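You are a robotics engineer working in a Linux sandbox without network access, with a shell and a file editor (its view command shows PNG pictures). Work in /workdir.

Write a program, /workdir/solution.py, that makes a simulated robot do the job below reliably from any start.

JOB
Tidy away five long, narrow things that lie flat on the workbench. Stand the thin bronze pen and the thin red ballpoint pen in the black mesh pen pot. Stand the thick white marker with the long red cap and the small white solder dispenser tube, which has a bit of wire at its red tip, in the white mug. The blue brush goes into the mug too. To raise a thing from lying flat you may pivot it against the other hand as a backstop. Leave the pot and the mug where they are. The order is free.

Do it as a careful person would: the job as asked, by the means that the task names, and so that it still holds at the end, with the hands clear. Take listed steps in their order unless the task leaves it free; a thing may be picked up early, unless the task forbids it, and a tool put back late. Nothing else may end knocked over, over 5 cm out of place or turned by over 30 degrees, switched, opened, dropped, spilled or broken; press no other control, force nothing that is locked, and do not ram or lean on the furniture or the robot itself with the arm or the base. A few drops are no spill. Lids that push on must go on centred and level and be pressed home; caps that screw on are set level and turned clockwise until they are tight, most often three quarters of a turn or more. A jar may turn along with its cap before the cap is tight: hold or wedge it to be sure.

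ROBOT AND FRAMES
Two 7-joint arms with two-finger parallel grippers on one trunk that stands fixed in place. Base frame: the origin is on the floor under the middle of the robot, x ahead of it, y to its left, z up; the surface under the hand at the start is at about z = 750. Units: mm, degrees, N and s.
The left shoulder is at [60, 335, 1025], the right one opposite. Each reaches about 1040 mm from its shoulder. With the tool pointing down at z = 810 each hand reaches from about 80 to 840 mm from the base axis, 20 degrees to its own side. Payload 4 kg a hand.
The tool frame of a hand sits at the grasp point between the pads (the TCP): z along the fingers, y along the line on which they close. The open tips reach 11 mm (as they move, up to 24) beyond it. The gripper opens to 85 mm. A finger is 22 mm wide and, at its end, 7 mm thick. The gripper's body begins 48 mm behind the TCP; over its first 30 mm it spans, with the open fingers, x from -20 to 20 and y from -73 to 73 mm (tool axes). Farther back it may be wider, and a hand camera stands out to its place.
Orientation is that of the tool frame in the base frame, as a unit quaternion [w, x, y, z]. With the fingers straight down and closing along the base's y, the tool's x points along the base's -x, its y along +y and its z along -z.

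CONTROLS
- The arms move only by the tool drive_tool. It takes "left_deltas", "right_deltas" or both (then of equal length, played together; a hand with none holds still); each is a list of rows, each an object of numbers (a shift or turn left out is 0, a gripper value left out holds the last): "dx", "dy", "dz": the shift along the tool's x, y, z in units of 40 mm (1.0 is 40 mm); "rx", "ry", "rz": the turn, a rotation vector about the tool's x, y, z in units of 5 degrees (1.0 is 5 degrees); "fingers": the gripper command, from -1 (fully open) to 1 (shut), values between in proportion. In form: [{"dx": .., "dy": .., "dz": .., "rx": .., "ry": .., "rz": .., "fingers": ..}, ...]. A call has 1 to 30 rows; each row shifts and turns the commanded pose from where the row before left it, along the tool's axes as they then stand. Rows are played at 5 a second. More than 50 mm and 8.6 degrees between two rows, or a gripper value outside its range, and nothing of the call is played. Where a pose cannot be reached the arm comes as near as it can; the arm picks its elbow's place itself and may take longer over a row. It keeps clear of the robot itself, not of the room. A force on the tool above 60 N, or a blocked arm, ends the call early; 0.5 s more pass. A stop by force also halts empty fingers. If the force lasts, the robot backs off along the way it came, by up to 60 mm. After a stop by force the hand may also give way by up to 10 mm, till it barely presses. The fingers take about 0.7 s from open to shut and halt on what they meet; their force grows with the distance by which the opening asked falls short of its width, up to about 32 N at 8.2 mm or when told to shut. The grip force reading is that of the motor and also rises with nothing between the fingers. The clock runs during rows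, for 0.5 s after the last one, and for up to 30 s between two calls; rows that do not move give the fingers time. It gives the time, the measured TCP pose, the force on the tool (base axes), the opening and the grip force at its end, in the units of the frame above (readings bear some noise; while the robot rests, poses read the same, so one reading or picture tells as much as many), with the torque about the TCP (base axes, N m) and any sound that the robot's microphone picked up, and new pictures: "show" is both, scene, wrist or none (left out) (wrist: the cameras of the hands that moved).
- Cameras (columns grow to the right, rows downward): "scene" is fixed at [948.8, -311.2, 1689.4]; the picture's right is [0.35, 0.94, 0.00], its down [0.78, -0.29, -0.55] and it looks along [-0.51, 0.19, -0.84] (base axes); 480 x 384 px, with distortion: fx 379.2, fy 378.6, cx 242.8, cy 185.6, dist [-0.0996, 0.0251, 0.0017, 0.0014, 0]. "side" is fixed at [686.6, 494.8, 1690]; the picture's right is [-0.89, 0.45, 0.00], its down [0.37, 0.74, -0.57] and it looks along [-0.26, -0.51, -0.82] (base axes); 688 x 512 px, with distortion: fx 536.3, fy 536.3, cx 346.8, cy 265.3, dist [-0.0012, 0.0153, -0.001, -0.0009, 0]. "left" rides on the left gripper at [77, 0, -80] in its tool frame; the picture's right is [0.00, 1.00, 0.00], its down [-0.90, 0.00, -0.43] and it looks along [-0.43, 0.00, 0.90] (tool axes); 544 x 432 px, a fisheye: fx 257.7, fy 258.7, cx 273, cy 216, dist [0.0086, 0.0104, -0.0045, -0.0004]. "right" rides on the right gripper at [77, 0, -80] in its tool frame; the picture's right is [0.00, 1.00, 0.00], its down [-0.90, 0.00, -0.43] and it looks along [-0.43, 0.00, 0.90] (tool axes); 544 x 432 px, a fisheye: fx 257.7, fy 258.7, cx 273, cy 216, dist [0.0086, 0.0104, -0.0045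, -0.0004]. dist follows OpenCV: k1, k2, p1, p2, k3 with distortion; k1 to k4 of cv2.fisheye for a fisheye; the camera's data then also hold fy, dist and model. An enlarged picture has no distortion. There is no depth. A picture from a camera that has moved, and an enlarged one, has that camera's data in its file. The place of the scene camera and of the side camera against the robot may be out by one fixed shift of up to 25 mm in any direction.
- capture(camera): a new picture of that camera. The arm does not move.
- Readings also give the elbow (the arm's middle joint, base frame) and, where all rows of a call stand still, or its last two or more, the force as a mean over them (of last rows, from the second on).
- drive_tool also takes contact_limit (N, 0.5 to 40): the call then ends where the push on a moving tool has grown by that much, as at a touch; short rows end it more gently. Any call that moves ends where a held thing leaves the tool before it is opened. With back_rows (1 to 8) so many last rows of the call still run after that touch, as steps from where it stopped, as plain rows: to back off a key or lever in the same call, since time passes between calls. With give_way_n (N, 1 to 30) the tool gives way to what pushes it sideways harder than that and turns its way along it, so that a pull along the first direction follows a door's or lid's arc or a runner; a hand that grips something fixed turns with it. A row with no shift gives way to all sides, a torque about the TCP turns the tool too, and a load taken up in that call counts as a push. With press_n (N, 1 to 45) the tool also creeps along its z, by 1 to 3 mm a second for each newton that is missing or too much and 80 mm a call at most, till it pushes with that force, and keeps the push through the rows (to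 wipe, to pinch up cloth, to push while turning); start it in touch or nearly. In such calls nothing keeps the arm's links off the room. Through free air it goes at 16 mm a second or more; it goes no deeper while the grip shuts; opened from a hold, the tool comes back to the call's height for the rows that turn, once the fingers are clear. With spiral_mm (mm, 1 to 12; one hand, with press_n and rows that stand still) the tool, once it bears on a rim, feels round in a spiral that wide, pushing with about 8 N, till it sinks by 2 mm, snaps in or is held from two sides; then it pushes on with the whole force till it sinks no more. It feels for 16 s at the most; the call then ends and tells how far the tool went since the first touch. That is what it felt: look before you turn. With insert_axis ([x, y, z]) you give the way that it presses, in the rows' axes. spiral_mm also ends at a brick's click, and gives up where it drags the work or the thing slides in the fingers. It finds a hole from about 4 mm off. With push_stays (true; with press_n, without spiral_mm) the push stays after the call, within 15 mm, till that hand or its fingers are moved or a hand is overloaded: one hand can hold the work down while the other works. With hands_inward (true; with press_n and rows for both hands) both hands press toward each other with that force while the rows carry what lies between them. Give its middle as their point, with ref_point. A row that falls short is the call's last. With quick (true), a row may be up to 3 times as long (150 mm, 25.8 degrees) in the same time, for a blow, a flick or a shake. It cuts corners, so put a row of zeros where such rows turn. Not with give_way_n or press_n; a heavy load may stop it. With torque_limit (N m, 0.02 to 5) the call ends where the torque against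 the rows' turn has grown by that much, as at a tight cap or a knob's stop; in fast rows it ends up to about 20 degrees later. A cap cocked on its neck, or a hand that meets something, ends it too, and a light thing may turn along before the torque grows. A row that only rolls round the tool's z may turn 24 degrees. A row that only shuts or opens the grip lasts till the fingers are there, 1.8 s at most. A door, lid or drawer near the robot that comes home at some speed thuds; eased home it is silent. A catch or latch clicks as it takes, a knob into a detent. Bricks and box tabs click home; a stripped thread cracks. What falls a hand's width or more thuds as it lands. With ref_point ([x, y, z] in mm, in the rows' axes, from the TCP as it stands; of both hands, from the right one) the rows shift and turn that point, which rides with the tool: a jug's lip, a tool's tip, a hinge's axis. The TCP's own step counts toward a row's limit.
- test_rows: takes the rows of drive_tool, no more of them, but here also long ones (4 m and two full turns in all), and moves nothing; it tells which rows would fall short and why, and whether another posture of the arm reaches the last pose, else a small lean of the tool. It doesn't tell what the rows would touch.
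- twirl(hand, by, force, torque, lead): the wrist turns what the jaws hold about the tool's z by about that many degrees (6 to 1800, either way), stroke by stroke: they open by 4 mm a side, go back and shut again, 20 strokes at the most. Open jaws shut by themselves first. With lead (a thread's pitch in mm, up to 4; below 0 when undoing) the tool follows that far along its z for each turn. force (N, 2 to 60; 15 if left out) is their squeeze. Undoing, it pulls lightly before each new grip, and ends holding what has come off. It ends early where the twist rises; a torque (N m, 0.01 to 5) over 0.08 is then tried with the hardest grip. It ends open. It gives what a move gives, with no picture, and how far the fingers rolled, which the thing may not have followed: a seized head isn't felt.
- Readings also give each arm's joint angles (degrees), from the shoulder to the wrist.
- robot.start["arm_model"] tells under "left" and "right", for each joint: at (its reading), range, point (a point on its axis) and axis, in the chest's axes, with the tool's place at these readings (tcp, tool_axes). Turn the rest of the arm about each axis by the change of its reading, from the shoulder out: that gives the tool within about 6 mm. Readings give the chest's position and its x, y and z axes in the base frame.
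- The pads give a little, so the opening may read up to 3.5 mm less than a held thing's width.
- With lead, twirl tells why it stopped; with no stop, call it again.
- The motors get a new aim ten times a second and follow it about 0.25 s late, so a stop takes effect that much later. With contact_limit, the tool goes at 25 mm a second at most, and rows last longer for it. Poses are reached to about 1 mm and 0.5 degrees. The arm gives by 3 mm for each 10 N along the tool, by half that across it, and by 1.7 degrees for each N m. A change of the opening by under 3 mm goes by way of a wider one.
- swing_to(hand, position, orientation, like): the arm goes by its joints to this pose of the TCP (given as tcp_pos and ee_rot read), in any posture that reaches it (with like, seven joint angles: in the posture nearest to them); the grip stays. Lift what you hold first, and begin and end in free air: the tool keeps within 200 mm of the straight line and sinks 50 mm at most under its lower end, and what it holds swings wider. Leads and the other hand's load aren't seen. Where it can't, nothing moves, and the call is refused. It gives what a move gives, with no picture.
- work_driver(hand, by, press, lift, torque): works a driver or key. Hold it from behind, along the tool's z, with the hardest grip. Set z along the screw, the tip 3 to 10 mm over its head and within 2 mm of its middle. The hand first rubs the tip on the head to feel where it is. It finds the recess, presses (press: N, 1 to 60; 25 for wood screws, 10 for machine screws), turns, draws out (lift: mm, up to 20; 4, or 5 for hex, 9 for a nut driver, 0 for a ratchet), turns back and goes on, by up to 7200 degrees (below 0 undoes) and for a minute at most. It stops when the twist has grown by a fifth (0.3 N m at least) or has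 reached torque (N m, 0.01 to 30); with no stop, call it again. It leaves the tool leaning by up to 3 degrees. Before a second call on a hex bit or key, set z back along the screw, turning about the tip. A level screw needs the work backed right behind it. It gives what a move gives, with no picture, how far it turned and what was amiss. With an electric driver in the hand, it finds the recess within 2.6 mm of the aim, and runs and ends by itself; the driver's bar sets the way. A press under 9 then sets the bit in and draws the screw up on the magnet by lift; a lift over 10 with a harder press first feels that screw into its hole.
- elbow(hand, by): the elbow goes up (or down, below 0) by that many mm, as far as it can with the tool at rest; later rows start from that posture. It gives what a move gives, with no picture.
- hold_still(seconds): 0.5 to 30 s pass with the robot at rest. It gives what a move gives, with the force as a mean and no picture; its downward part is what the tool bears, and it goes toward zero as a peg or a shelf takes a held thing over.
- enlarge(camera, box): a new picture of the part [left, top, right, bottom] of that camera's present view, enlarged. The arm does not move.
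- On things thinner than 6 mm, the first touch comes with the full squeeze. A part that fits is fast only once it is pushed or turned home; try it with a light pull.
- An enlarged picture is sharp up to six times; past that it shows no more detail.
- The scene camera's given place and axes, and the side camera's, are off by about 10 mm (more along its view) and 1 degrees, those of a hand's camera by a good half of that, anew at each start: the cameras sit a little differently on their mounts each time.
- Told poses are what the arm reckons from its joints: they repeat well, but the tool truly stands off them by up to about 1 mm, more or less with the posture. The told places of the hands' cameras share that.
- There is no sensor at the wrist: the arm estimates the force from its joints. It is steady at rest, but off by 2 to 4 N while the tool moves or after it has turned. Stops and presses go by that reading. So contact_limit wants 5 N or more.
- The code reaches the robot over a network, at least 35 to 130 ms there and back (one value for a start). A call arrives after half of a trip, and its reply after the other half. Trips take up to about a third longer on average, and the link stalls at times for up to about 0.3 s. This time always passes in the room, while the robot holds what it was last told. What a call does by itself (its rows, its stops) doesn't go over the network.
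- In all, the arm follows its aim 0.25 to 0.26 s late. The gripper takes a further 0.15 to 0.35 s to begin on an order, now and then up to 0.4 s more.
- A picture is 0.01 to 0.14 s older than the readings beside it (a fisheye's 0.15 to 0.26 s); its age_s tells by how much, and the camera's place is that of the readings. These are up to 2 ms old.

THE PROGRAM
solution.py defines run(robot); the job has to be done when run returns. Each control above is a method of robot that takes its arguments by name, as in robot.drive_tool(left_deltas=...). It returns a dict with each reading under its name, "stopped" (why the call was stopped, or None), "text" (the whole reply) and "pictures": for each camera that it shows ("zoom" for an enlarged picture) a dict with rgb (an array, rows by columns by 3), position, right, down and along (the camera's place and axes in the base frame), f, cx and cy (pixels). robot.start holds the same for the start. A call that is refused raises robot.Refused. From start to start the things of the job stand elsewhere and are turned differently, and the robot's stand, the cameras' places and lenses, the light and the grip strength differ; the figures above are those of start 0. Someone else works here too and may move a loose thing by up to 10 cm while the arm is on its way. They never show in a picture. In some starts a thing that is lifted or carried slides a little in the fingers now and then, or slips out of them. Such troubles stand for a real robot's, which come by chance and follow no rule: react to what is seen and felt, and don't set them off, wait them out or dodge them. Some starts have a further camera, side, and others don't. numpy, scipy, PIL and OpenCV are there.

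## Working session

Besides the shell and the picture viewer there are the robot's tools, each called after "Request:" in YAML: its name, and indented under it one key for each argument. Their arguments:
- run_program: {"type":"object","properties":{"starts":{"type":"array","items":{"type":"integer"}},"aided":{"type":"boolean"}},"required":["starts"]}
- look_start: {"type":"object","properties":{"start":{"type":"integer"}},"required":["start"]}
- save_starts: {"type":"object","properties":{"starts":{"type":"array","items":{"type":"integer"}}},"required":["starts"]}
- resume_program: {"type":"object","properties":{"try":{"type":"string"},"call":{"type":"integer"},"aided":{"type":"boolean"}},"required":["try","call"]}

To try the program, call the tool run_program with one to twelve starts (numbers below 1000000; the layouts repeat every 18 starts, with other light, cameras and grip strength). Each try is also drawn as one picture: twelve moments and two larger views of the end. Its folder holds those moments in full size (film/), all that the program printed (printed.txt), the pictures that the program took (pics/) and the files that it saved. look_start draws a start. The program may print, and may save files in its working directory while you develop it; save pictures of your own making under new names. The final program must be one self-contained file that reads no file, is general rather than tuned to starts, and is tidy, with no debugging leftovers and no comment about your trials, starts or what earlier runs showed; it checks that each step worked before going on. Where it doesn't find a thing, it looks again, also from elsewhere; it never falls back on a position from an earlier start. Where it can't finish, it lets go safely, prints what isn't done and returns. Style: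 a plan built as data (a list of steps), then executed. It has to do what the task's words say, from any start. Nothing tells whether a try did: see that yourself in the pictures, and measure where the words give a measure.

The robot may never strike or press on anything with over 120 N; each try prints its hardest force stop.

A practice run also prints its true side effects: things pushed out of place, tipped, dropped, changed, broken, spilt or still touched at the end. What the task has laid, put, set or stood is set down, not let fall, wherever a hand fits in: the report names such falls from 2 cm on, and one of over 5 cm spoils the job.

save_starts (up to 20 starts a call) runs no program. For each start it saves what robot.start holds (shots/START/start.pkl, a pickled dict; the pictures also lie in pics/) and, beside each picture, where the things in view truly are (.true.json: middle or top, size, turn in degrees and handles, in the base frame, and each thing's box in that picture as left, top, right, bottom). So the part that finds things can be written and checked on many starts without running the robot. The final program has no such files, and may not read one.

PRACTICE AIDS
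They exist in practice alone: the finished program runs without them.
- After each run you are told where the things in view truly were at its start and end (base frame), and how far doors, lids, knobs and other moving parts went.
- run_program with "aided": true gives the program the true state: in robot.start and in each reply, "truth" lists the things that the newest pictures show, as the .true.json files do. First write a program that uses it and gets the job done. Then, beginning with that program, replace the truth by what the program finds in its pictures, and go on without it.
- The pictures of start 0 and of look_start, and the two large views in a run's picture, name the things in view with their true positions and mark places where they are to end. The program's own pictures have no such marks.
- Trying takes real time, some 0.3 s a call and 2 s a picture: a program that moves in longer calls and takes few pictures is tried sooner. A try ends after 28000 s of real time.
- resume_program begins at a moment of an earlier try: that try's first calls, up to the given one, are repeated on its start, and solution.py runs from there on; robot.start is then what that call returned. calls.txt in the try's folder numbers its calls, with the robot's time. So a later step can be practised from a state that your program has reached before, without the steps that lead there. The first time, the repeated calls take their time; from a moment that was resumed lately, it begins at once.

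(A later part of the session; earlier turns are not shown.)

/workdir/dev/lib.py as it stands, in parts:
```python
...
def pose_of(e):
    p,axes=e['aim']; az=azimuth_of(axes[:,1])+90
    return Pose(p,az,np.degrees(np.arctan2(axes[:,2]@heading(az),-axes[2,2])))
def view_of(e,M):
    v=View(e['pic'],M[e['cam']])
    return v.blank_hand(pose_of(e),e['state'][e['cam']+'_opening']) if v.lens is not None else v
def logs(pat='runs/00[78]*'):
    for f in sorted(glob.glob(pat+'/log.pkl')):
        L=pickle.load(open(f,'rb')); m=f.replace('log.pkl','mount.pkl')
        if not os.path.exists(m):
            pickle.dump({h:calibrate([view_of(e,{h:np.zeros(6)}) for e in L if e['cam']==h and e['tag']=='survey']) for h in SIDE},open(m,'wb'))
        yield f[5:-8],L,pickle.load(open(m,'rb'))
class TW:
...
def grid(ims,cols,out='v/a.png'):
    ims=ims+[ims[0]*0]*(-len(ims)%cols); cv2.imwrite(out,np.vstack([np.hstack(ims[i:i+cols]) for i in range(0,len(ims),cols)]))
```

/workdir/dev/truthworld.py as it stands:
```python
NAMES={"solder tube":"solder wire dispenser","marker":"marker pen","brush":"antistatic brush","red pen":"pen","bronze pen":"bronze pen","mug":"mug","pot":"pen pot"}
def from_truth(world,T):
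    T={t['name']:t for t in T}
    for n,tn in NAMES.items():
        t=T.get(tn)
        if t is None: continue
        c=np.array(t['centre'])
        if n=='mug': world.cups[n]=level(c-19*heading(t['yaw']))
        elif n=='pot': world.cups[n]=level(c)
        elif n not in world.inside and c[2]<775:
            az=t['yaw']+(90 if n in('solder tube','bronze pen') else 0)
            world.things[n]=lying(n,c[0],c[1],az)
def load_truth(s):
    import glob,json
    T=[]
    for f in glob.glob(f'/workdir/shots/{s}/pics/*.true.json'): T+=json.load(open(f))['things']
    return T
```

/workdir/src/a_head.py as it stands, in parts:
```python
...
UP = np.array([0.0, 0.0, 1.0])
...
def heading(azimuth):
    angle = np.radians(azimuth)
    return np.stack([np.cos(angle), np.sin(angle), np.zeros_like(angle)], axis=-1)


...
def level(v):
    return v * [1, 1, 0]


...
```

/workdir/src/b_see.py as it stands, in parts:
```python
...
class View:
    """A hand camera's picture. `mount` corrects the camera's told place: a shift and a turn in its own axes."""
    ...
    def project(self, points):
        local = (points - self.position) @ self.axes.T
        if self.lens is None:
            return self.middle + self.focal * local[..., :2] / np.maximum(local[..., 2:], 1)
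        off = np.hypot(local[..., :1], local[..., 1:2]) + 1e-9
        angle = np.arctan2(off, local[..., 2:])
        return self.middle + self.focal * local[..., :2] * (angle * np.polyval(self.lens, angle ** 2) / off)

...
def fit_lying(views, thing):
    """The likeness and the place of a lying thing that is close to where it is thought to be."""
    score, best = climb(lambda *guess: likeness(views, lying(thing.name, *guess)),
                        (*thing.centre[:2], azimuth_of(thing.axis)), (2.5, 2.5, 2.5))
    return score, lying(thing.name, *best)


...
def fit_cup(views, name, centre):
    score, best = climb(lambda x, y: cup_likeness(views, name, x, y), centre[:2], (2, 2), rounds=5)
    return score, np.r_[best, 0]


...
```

```bash
cd /workdir && export OMP_NUM_THREADS=1 && cat > t7.py <<'E'
exec(open('dev/lib.py').read())
ims=[]
for r,L,M in logs('runs/008_start[27]'):
    print(r)
    for e in L:
        if e['tag'] in('survey','over','after','cup') and e['cam']=='left':
            w=TW(e['truth']); v=view_of(e,M); P=pose_of(e); d=heading(P.azimuth); B=np.array([d,np.cross(UP,d)]).T
            for cup,c in w.cups.items():
                if np.linalg.norm(level(c-v.position))>160: continue
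                sc,cc=fit_cup([v],cup,c)
                if sc>.25: print('  ',e['tag'],cup,'az',round(P.azimuth),'tilt',round(P.tilt),'cam',((v.position-c)@B).round(),v.position[2].round(),'err',((cc-c)@B).round(1),round(sc,2),'reading-aim',((np.array(e['state']['left_tcp_pos'])-P.p)@B).round(1))
                if e['tag']=='cup' and len(ims)<3 and cup=='mug':
                    im=v.rgb[...,::-1].copy()
                    for rad,z in((39,847),(35,847),(39,752)): cv2.polylines(im,[(v.project(c+rad*heading(np.arange(0,361,5.))+z*UP)*16).astype(np.int32)],False,(0,255,0),1,cv2.LINE_AA,4)
                    ims.append(im)
grid(ims,3)
E
timeout 570 python t7.py
```

```text
008_start2
   over mug az 60 tilt -24 cam [95. -1.] 1034.0 err [-4.2 -1. ] 0.58 reading-aim [0.3 0.1]
   after mug az 60 tilt -24 cam [108.  -1.] 1032.0 err [-4.2 -0.7] 0.68 reading-aim [0.2 0.5]
   cup mug az 60 tilt 0 cam [37. -1.] 1063.0 err [-3.4 -1.4] 0.65 reading-aim [-0.   0.6]
   cup mug az 60 tilt 0 cam [-30.  38.] 1063.0 err [-3.6 -1.8] 0.61 reading-aim [0.5 1. ]
   cup mug az 60 tilt 0 cam [-30. -40.] 1064.0 err [-3.8 -1.8] 0.55 reading-aim [0.6 0.8]
   over mug az 60 tilt -38 cam [112. -23.] 1051.0 err [-4.8 -0.8] 0.68 reading-aim [ 0.4 -0.3]
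   after mug az 60 tilt -38 cam [134. -23.] 1044.0 err [-4.9 -0.8] 0.61 reading-aim [ 0.9 -0.5]
   cup mug az 60 tilt 0 cam [38. -2.] 1063.0 err [-3.7 -1.6] 0.57 reading-aim [ 0.8 -0.3]
   cup mug az 60 tilt 0 cam [-29.  37.] 1063.0 err [-3.3 -1.7] 0.56 reading-aim [ 0.9 -0.3]
   cup mug az 60 tilt 0 cam [-29. -41.] 1063.0 err [-3.7 -1.2] 0.48 reading-aim [ 0.6 -0.2]
008_start7
   survey pot az -90 tilt 10 cam [-49.   9.] 1134.0 err [-0.  -0.6] 0.26 reading-aim [ 0.2 -0.3]
   over mug az 60 tilt -38 cam [133.   0.] 1052.0 err [-5.1  1.7] 0.63 reading-aim [0.4 0.1]
   after mug az 60 tilt -38 cam [155.  -0.] 1044.0 err [-4.8  1.3] 0.59 reading-aim [0.9 0.1]
   after pot az 60 tilt -38 cam [  76. -137.] 1044.0 err [-0.9 -1.9] 0.3 reading-aim [0.9 0.1]
   cup mug az 60 tilt 0 cam [46. -0.] 1080.0 err [-3.3  0.6] 0.64 reading-aim [0.5 0.3]
   cup mug az 60 tilt 0 cam [-21.  38.] 1081.0 err [-3.6  0. ] 0.58 reading-aim [ 0.6 -0.2]
   cup mug az 60 tilt 0 cam [-21. -39.] 1080.0 err [-3.5  0.8] 0.51 reading-aim [0.7 0.9]
   over pot az 60 tilt -38 cam [137.  -1.] 1049.0 err [-1.7  0.9] 0.37 reading-aim [ 0.5 -0.7]
   after pot az 60 tilt -38 cam [159.  -1.] 1041.0 err [-2.6 -0.1] 0.48 reading-aim [ 1.6 -0.3]
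   cup pot az 60 tilt 0 cam [-21.  39.] 1081.0 err [-2.3 -0.1] 0.51 reading-aim [ 0.9 -0.3]
   cup pot az 60 tilt 0 cam [-21. -38.] 1081.0 err [-2.5 -0.6] 0.41 reading-aim [1.1 0.4]
```

View /workdir/v/a.png

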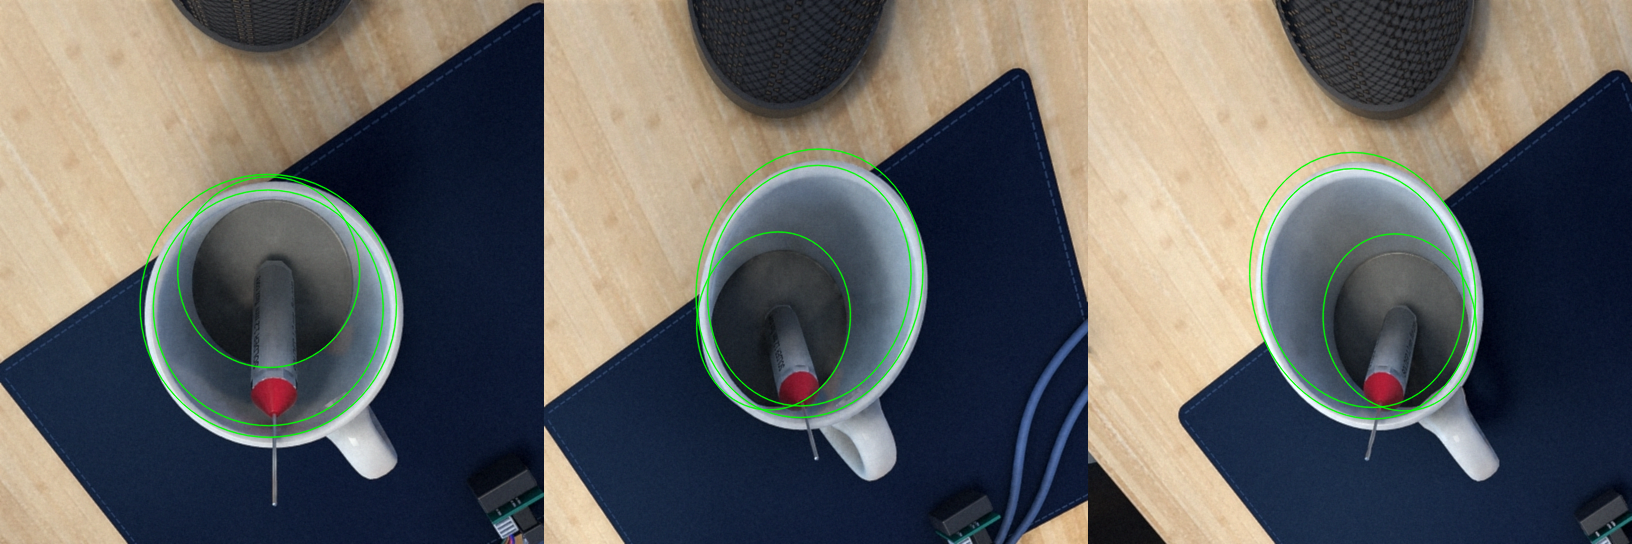

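```bash
cd /workdir && export OMP_NUM_THREADS=1 && cat > t7.py <<'E'
exec(open('dev/lib.py').read())
for r,L,M in logs('runs/008_start[2375]'):
    h='left'; O=[]
    for e in L:
        if e['cam']==h and e['tag'] in('survey','over','after','cup','hover','low'):
            w=TW(e['truth']); v=view_of(e,M)
            for cup,c in w.cups.items():
                if np.linalg.norm(level(c-v.position))>260: continue
                sc,cc=fit_cup([v],cup,c)
                if sc>.3: O.append((e,c+845*UP,v.project(cc+845*UP),cup))
            if e['tag'] in('survey','hover','low','after'):
              for n,t in w.things.items():
                if n in('brush','bronze pen') or np.linalg.norm(level(t.centre-v.position))>260: continue
                sc,tt=fit_lying([v],t)
                if sc>.45: O.append((e,t.centre,v.project(tt.centre),n))
    f=lambda m: np.array([(View(e['pic'],m).project(P)-uv)*np.linalg.norm(P-e['pic']['position'])/e['pic']['f'] for e,P,uv,n in O])
    m=least_squares(lambda m:f(m).ravel(),M[h],loss='soft_l1').x
    print(r,len(O),M[h],np.abs(f(M[h])).mean(0),'\n   truth fit',m,np.abs(f(m)).mean(0))
    if r[-1]=='2':
        for (e,P,uv,n),a,b in zip(O,f(M[h]),f(m)): print('      ',e['tag'],n[:5],round(pose_of(e).azimuth),round(pose_of(e).tilt),View(e['pic'],M[h]).project(P).round(),round(np.linalg.norm(P-e['pic']['position'])),a.round(1),b.round(1))
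E
timeout 570 python t7.py
```

```text
008_start2 38 [ 0.49  3.91  9.17 -0.33  0.08  0.11] [1.52 2.43] 
   truth fit [ 0.1   3.25  5.43 -0.14  0.14  0.  ] [1.44 1.96]
       survey mug -90 10 [173.   1.] 350 [0.  1.3] [1.2 3.7]
       survey pot -90 10 [123.  93.] 336 [-1.4  0.5] [0.8 2.1]
       survey solde -90 10 [205. 168.] 380 [-0.2  1. ] [1.4 1.4]
       survey marke -90 10 [255. 246.] 395 [0.5 3.5] [1.6 2.6]
       survey red p -90 10 [307. 120.] 373 [2.4 1.9] [2.4 2.7]
       survey solde -20 12 [416. 133.] 430 [-0.9 -0.2] [-2.3 -0.1]
       survey marke -20 12 [364. 199.] 396 [-2.2 -0.5] [-2.8 -1. ]
       survey mug 0 15 [402. 250.] 340 [-3.4 -0. ] [-4.6 -1.1]
       survey solde 0 15 [238. 246.] 392 [-0.6 -0. ] [ 0.8 -0.9]
       survey red p 0 15 [282. 327.] 456 [-1.8  2.1] [-0.7 -0.3]
       hover mug 180 0 [ 32. 290.] 272 [ 1.7 -1. ] [ 5.6 -1.3]
       hover solde 180 0 [274. 228.] 232 [0.6 1.6] [1.2 1.3]
       hover marke 180 0 [411. 155.] 238 [ 2.5 -1.2] [ 1.1 -0.5]
       hover red p 180 0 [187.  57.] 219 [ 1.  -3.3] [ 2.4 -1.1]
       low solde 180 0 [274. 287.] 169 [0.5 2.5] [1.2 1.5]
       low marke 180 0 [468. 184.] 177 [ 2.8 -0. ] [0.6 0.5]
       low red p 180 0 [139.  37.] 149 [ 1.1 -3.7] [ 3.  -1.1]
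       hover mug 270 52 [151. 118.] 244 [-1.4  3.5] [0.6 5. ]
       hover pot 270 52 [ 54. 233.] 227 [-1.5  1.8] [2.  2.1]
       hover solde 270 52 [274. 299.] 235 [-0.2  2.4] [0.5 1. ]
       low solde 270 52 [274. 279.] 160 [-0.9  1.8] [-0.3  1.1]
       over mug 60 -24 [272. 114.] 219 [-1.1 -3.9] [-0.6 -2.5]
       after mug 60 -24 [272. 131.] 223 [-0.7 -3.8] [-0.2 -2.6]
       after red p 60 -24 [96. 78.] 359 [-4.9 -1.9] [-2.6 -0. ]
       cup mug 60 0 [268. 315.] 229 [-1.6 -3.8] [-1.  -2.7]
       cup mug 60 0 [263. 296.] 229 [-1.9 -5.2] [-2.3 -2.5]
       cup mug 60 0 [276. 298.] 230 [-2.7 -5.5] [-1.4 -2.6]
       hover marke -55 44 [272. 248.] 239 [-1.9  3.9] [-1.2  3.3]
       hover red p -55 44 [414. 155.] 328 [2.5 0.8] [1.1 1.1]
       low marke -55 44 [365. 174.] 187 [-0.1  3. ] [-0.9  3.6]
       low red p -55 44 [447. 114.] 276 [1.6 3.7] [-0.1  4.7]
       hover pot -46 52 [400.  87.] 291 [0.9 0.3] [-0.3  1.6]
       low pot -46 52 [425.  20.] 262 [ 2.4 -0.2] [1.  1.9]
       over mug 60 -38 [246.  59.] 241 [-1.2 -4.3] [-0.5 -2.3]
       after mug 60 -38 [247.  83.] 247 [-1.1 -4.2] [-0.4 -2.5]
       cup mug 60 0 [267. 314.] 229 [-1.7 -4. ] [-1.2 -3. ]
       cup mug 60 0 [263. 296.] 229 [-1.7 -4.8] [-2.1 -2.2]
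       cup mug 60 0 [277. 294.] 229 [-2.  -5.4] [-0.6 -2.5]
008_start3 26 [-3.96  2.66  4.47 -0.37 -0.02  0.56] [1.35 1.54] 
   truth fit [-6.45  2.91  1.99 -0.4  -0.56  0.37] [1.   1.19]
008_start5 51 [-8.31 -1.99  0.28  0.34  0.66 -0.24] [1.54 1.57] 
   truth fit [-10.85  -3.33  -2.08   0.53   0.3   -0.24] [0.84 1.18]
008_start7 27 [  0.12   3.75 -10.54  -0.3    0.13   0.4 ] [1.24 2.03] 
   truth fit [  1.08   1.85 -14.82   0.11   0.14   0.85] [0.9  1.37]
```

```bash
cd /workdir; ls; wc -l src/*.py dev/*.py; cat src/a_head.py src/b_arm.py
```

```text
dev
mont.py
o1.txt
o2.txt
pics
runs
shots
solution.py
src
start0
summ.py
t1.py
t2.py
t3.py
t3b.py
t4.py
t5.py
t6.py
t7.py
v
  187 src/a_head.py
  128 src/b_arm.py
  291 src/b_see.py
   36 src/c_world.py
  166 src/d_plan.py
  105 src/e_hands.py
   54 dev/base.py
   50 dev/cal0.py
   36 dev/cal1.py
   33 dev/camgeo.py
   16 dev/col0.py
   28 dev/col1.py
   24 dev/e1.py
   16 dev/e2.py
   49 dev/e3.py
   23 dev/e4.py
  101 dev/job_aided.py
   23 dev/kin.py
   24 dev/lib.py
   13 dev/solve.py
   17 dev/truthworld.py
 1420 total
"""Stand two pens in the pen pot, and the solder tube, the marker and the brush in the mug.

A lying thing is gripped near one end with the hand leaning back over that end. A quarter turn about
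the closing line then brings it upright, and it is lowered into its cup until it stands on the bottom.
Lengths are in mm and angles in degrees, in the base frame.
"""
from dataclasses import dataclass, replace
from functools import cached_property, lru_cache
from itertools import combinations, islice, product

import cv2
import numpy as np
from scipy.optimize import least_squares
from scipy.spatial.transform import Rotation

PLAN = [
    ("survey",),
    ("stand", "solder tube", "mug"),
    ("stand", "marker", "mug"),
    ("stand", "brush", "mug"),
    ("stand", "red pen", "pot"),
    ("stand", "bronze pen", "pot"),
    ("check",),
]


@dataclass(frozen=True)
class Kind:
    """A long thing. Places on it are measured from its middle, positive toward its head."""
    length: float
    width: float
    height: float   # of its axis over the bench, when it lies
    grips: tuple    # places to hold it for standing it up, best first; the nearer end goes on top
    middle: float   # where to hold it for laying it elsewhere
    parts: tuple    # (from, to, width, colour)
    stances: tuple = ((0, 0),)  # ways to let it go in the cup: lean away from the wrist, height over the floor
    slope: float = 0.0          # how its head rises, when it lies

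    @property
    def places(self):
        return np.linspace(-0.49, 0.49, 21) * self.length

    @property
    def radii(self):
        """The radius at each of the places; beyond the coloured parts are only tips and wire."""
        radii = np.full(len(self.places), 2.5)
        for first, last, width, _ in self.parts:
            radii[(self.places >= first - 2) & (self.places <= last + 2)] = width / 2
        return radii

    @property
    def marks(self):
        """Where to look at it: place, width, colour and number of the part; -1 and -2 are beyond its ends."""
        rows = [(place, width, colour, number) for number, (first, last, width, colour) in enumerate(self.parts)
                for place in np.linspace(first + 1, last - 1, 2 + (last - first) // 6)]
        for step in (7, 13, 19):
            rows += [(self.parts[0][0] - step, self.width, self.parts[0][3], -1),
                     (self.parts[-1][1] + step, self.width, self.parts[-1][3], -2)]
        return [np.array(column) for column in zip(*rows)]


KINDS = {
    "solder tube": Kind(125, 16, 8, (7, 2), -24, ((-62, -24, 16, "white"), (-24, 13, 16, "white"), (13, 20, 11, "red")),
                        ((8, 0), (14, 0), (14, 5), (14, 10))),
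    "marker": Kind(135, 18, 9, (38, -38, 46, -46, 28, -28), 0,
                   ((-67, -58, 16, "red"), (-58, 19, 16, "white"), (21, 67, 18, "red"))),
    "brush": Kind(142, 14, 10, (44, -42, -50, 52, -32), -20,
                  ((-70, -15, 13, "blue"), (-15, 26, 8, "blue"), (26, 70, 12, "blue")), slope=6.5),
    "red pen": Kind(142, 10, 5, (-36, 36, -45, 44, -26, 26), 0,
                    ((-62, -22, 10, "red"), (-22, 18, 10, "red"), (18, 52, 10, "black"))),
    "bronze pen": Kind(130, 10, 5, (32, -32, 40, -24, 24), 0,
                       ((-62, -20, 10, "bronze"), (-20, 20, 10, "bronze"), (20, 62, 10, "bronze"))),
}


@dataclass(frozen=True)
class CupKind:
    outer: float
    inner: float
    floor: float    # heights over the bench
    rim: float
    handle: float   # how far a handle reaches from the axis
    colour: str


CUPS = {"mug": CupKind(39, 35, 9, 97, 78, "white"), "pot": CupKind(40, 37, 4, 98, 0, "black")}

BENCH = 750.0
CRUISE = 1010.0     # a TCP this high passes over everything on the near part of the bench
TIP = 24.4          # how far the nearly shut finger tips reach beyond the TCP
UP = np.array([0.0, 0.0, 1.0])
SIDE = {"left": 1, "right": -1}


class Trouble(Exception):
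    """A step did not work as planned."""


# ---------------------------------------------------------------- geometry

def heading(azimuth):
    angle = np.radians(azimuth)
    return np.stack([np.cos(angle), np.sin(angle), np.zeros_like(angle)], axis=-1)


def azimuth_of(v):
    return float(np.degrees(np.arctan2(v[1], v[0])))


def wrap(angle):
    return (angle + 180) % 360 - 180


def unit(v):
    return v / np.linalg.norm(v, axis=-1, keepdims=True)


def level(v):
    return v * [1, 1, 0]


@dataclass(frozen=True)
class Pose:
    """A tool pose whose closing line is level. The hand camera is on the side `azimuth`; a positive
    tilt swings the fingers from straight down toward that side."""
    p: np.ndarray
    azimuth: float
    tilt: float

    @property
    def axes(self):
        d, t = heading(self.azimuth), np.radians(self.tilt)
        return np.column_stack([np.cos(t) * d + np.sin(t) * UP, [d[1], -d[0], 0], np.sin(t) * d - np.cos(t) * UP])

    def shifted(self, by):
        return replace(self, p=self.p + by)

    def at_height(self, z):
        return self.shifted((z - self.p[2]) * UP)

    def placed(self, local, point):
        """The same orientation, with the tool's point `local` at `point`."""
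        return replace(self, p=point - self.axes @ local)

    def to_base(self, local):
        return self.p + local @ self.axes.T

    def to_tool(self, point):
        return (point - self.p) @ self.axes


def path_through(poses, step=30.0, turn=6.0):
    """Even steps along straight legs through the poses, without the first."""
    path = []
    for a, b in zip(poses, poses[1:]):
        spin, tip = b.azimuth - a.azimuth, b.tilt - a.tilt
        count = int(np.ceil(max(np.linalg.norm(b.p - a.p) / step, np.hypot(spin, tip) / turn, 1e-6)))
        path += [Pose(a.p + (b.p - a.p) * u, a.azimuth + spin * u, a.tilt + tip * u)
                 for u in np.arange(1, count + 1) / count]
    return path


@dataclass(frozen=True)
class Thing:
    """A long thing, or with rows of centres and axes many guesses at it."""
    name: str
    centre: np.ndarray
    axis: np.ndarray    # toward its head

    @property
    def kind(self):
        return KINDS[self.name]

    def at(self, places):
        return self.centre + np.multiply.outer(places, self.axis)

    @property
    def spine(self):
        return self.at(self.kind.places)


def lying(name, x, y, azimuth):
    kind = KINDS[name]
    centre = np.stack(np.broadcast_arrays(x, y, BENCH + kind.height), axis=-1)
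    return Thing(name, centre, unit(heading(azimuth) + np.tan(np.radians(kind.slope)) * UP))


# ---------------------------------------------------------------- the robot's shape and reach

class Arm:
    """Kinematics of one arm. Joint angles are in degrees."""

    def __init__(self, start, hand):
        model = start["arm_model"][hand]
        origin, chest = np.array(start["chest position"]), np.array(start["chest axes"])
        self.side = SIDE[hand]
        self.zero, self.limits = np.array(model["at"]), np.array(model["range"])
        self.points, self.axes = origin + np.array(model["point"]) @ chest, unit(np.array(model["axis"]) @ chest)
        self.tcp = origin + np.array(model["tcp"]) @ chest
        self.tool = Rotation.from_matrix((np.array(model["tool_axes"]) @ chest).T).as_matrix()
        self.skew = np.array([np.cross(np.eye(3), axis) for axis in self.axes])
        self.shoulder = self.points[1]

    def forward(self, q):
        """TCP, tool axes, and a point and the axis of each joint."""
        angle = np.radians(q - self.zero)[:, None, None]
        turns = np.eye(3) + np.sin(angle) * self.skew + (1 - np.cos(angle)) * self.skew @ self.skew
        turn, shift, points, axes = np.eye(3), np.zeros(3), np.empty((7, 3)), np.empty((7, 3))
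        for i in range(7):
            points[i], axes[i] = turn @ self.points[i] + shift, turn @ self.axes[i]
            turn = turn @ turns[i]
            shift = points[i] - turn @ self.points[i]
        return turn @ self.tcp + shift, turn @ self.tool, points, axes

    def inverse(self, q, pose):
        """The joints that reach a nearby pose by the least motion, as the arm's own controller does."""
        goal = pose.axes
        for _ in range(12):
            p, tool, points, axes = self.forward(q)
            turn = goal @ tool.T
            error = np.r_[(pose.p - p) / 1000, (turn - turn.T)[[2, 0, 1], [1, 2, 0]] / 2]
            if np.abs(error).max() < 3e-4:
                return q
            jacobian = np.vstack([np.cross(axes, (p - points) / 1000).T, axes.T])
            step = np.degrees(jacobian.T @ np.linalg.solve(jacobian @ jacobian.T + 1e-5 * np.eye(6), error))
            q = q + step * min(1, 15 / np.abs(step).max())
        return None

    def room(self, q):
        """Degrees left to the nearest joint limit, or to a straight elbow."""
        return min((q - self.limits[:, 0]).min(), (self.limits[:, 1] - q).min(), q[3] - 12)

    def upright(self, q):
        """Whether the elbow is high and on its own side, clear of the bench and of the other arm."""
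        elbow = self.forward(q)[2][3]
        return elbow[2] > BENCH + 340 and 60 < self.side * elbow[1] < 690

    def follow(self, q, path, margin=4.0):
        """The joints at the end of a path and the least room on the way; None if it can't be followed."""
        least = 90.0
        for pose in path:
            before, q = q, self.inverse(q, pose)
            if q is None or np.abs(q - before).max() > 25:
                return None
            least = min(least, self.room(q))
            if least < min(margin, self.room(before)) or not self.upright(q):
                return None
        return q, least

    def postures(self, pose, near=None):
        """Elbow-up postures that reach a pose, the most comfortable first."""
        yaw = azimuth_of(pose.p - self.shoulder) * self.axes[0, 2]
        found = []
        for swivel, lap in product((0, -40, 40), (0, -360, 360)):
            q = np.array([yaw + 0.95 * swivel, 30, swivel, 90, 0, 60, 0])
            p, tool = self.forward(q)[:2]
            first = azimuth_of(tool[:, 0])
            spin = wrap(pose.azimuth - first) + lap
            if abs(spin) > 235:
                continue
            for between in path_through([Pose(p, first, 0), Pose(pose.p, first + spin, pose.tilt)], 80, 20):
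                q = self.inverse(q, between)
                if q is None:
                    break
            if q is not None and self.room(q) > 4 and self.upright(q):
                found.append(q)
        return sorted(found, key=lambda q: -min(self.room(q), 20) + (0 if near is None else np.abs(q - near).max() / 15))


def hand_boxes(opening):
    """One half of the hand as boxes in the tool frame, the finger first: the ranges of x, y and z."""
    y = opening / 2
    return [
        (-11, 11, y, y + 7.5, -14, TIP), (-7, 7, y + 7.5, y + 14, -14, 18), (-14, 14, y, y + 23, -33, -16),
        (-14, 14, y + 23, y + 29, -33, -20),
        (-20, 20, y, y + 12, -48, -18), (-14, 14, y + 12, y + 38, -46, -33), (-14, 14, 30, min(y + 47, 70), -58, -46),
        (-14, 14, 40, 68, -80, -58), (-20, 20, 0, 42, -103, -48), (-53, -30, 0, 17, -121, -85),
        (62, 97, 0, 15, -117, -84), (38, 77, 0, 45, -165, -139),
    ]


def box_points(box, step):
    return np.array(list(product(*[np.linspace(a, b, 2 + int((b - a) // step)) for a, b in zip(box[::2], box[1::2])])))


@lru_cache(maxsize=None)
def hand_points(opening):
    """Points all over the gripper and the wrist, in the tool frame."""
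    parts = [box_points(box, 12) for box in hand_boxes(opening)]
    parts.append(np.array([(38 if z > -260 else 50) * heading(a) + z * UP
                           for a in range(0, 181, 20) for z in range(-103, -350, -16)]))
    half = np.vstack(parts)
    return np.vstack([half, half * [1, -1, 1]])


def gaps(points, rings):
    """Distance, up to 40, from each point to the nearest of some upright rings: x, y, inner and outer radius, top."""
    result = np.full(len(points), 40.0)
    low = points[:, 2] < rings[:, 4].max() + 40
    if low.any():
        points = points[low]
        reach = rings[:, 3:4] + 40
        rings = rings[(rings[:, 4] > points[:, 2].min() - 40) & (rings[:, :2] > points[:, :2].min(0) - reach).all(1)
                      & (rings[:, :2] < points[:, :2].max(0) + reach).all(1)]
        radius = np.sqrt((points[:, :1] - rings[:, 0]) ** 2 + (points[:, 1:2] - rings[:, 1]) ** 2)
        beside, over = np.maximum(radius - rings[:, 3], rings[:, 2] - radius), points[:, 2:] - rings[:, 4]
        apart = np.where((beside > 0) & (over > 0), np.sqrt(beside ** 2 + over ** 2), np.maximum(beside, over))
        result[low] = apart.min(axis=1, initial=40.0)
    return result


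def gap(points, rings):
    return float(gaps(points, rings).min())
```

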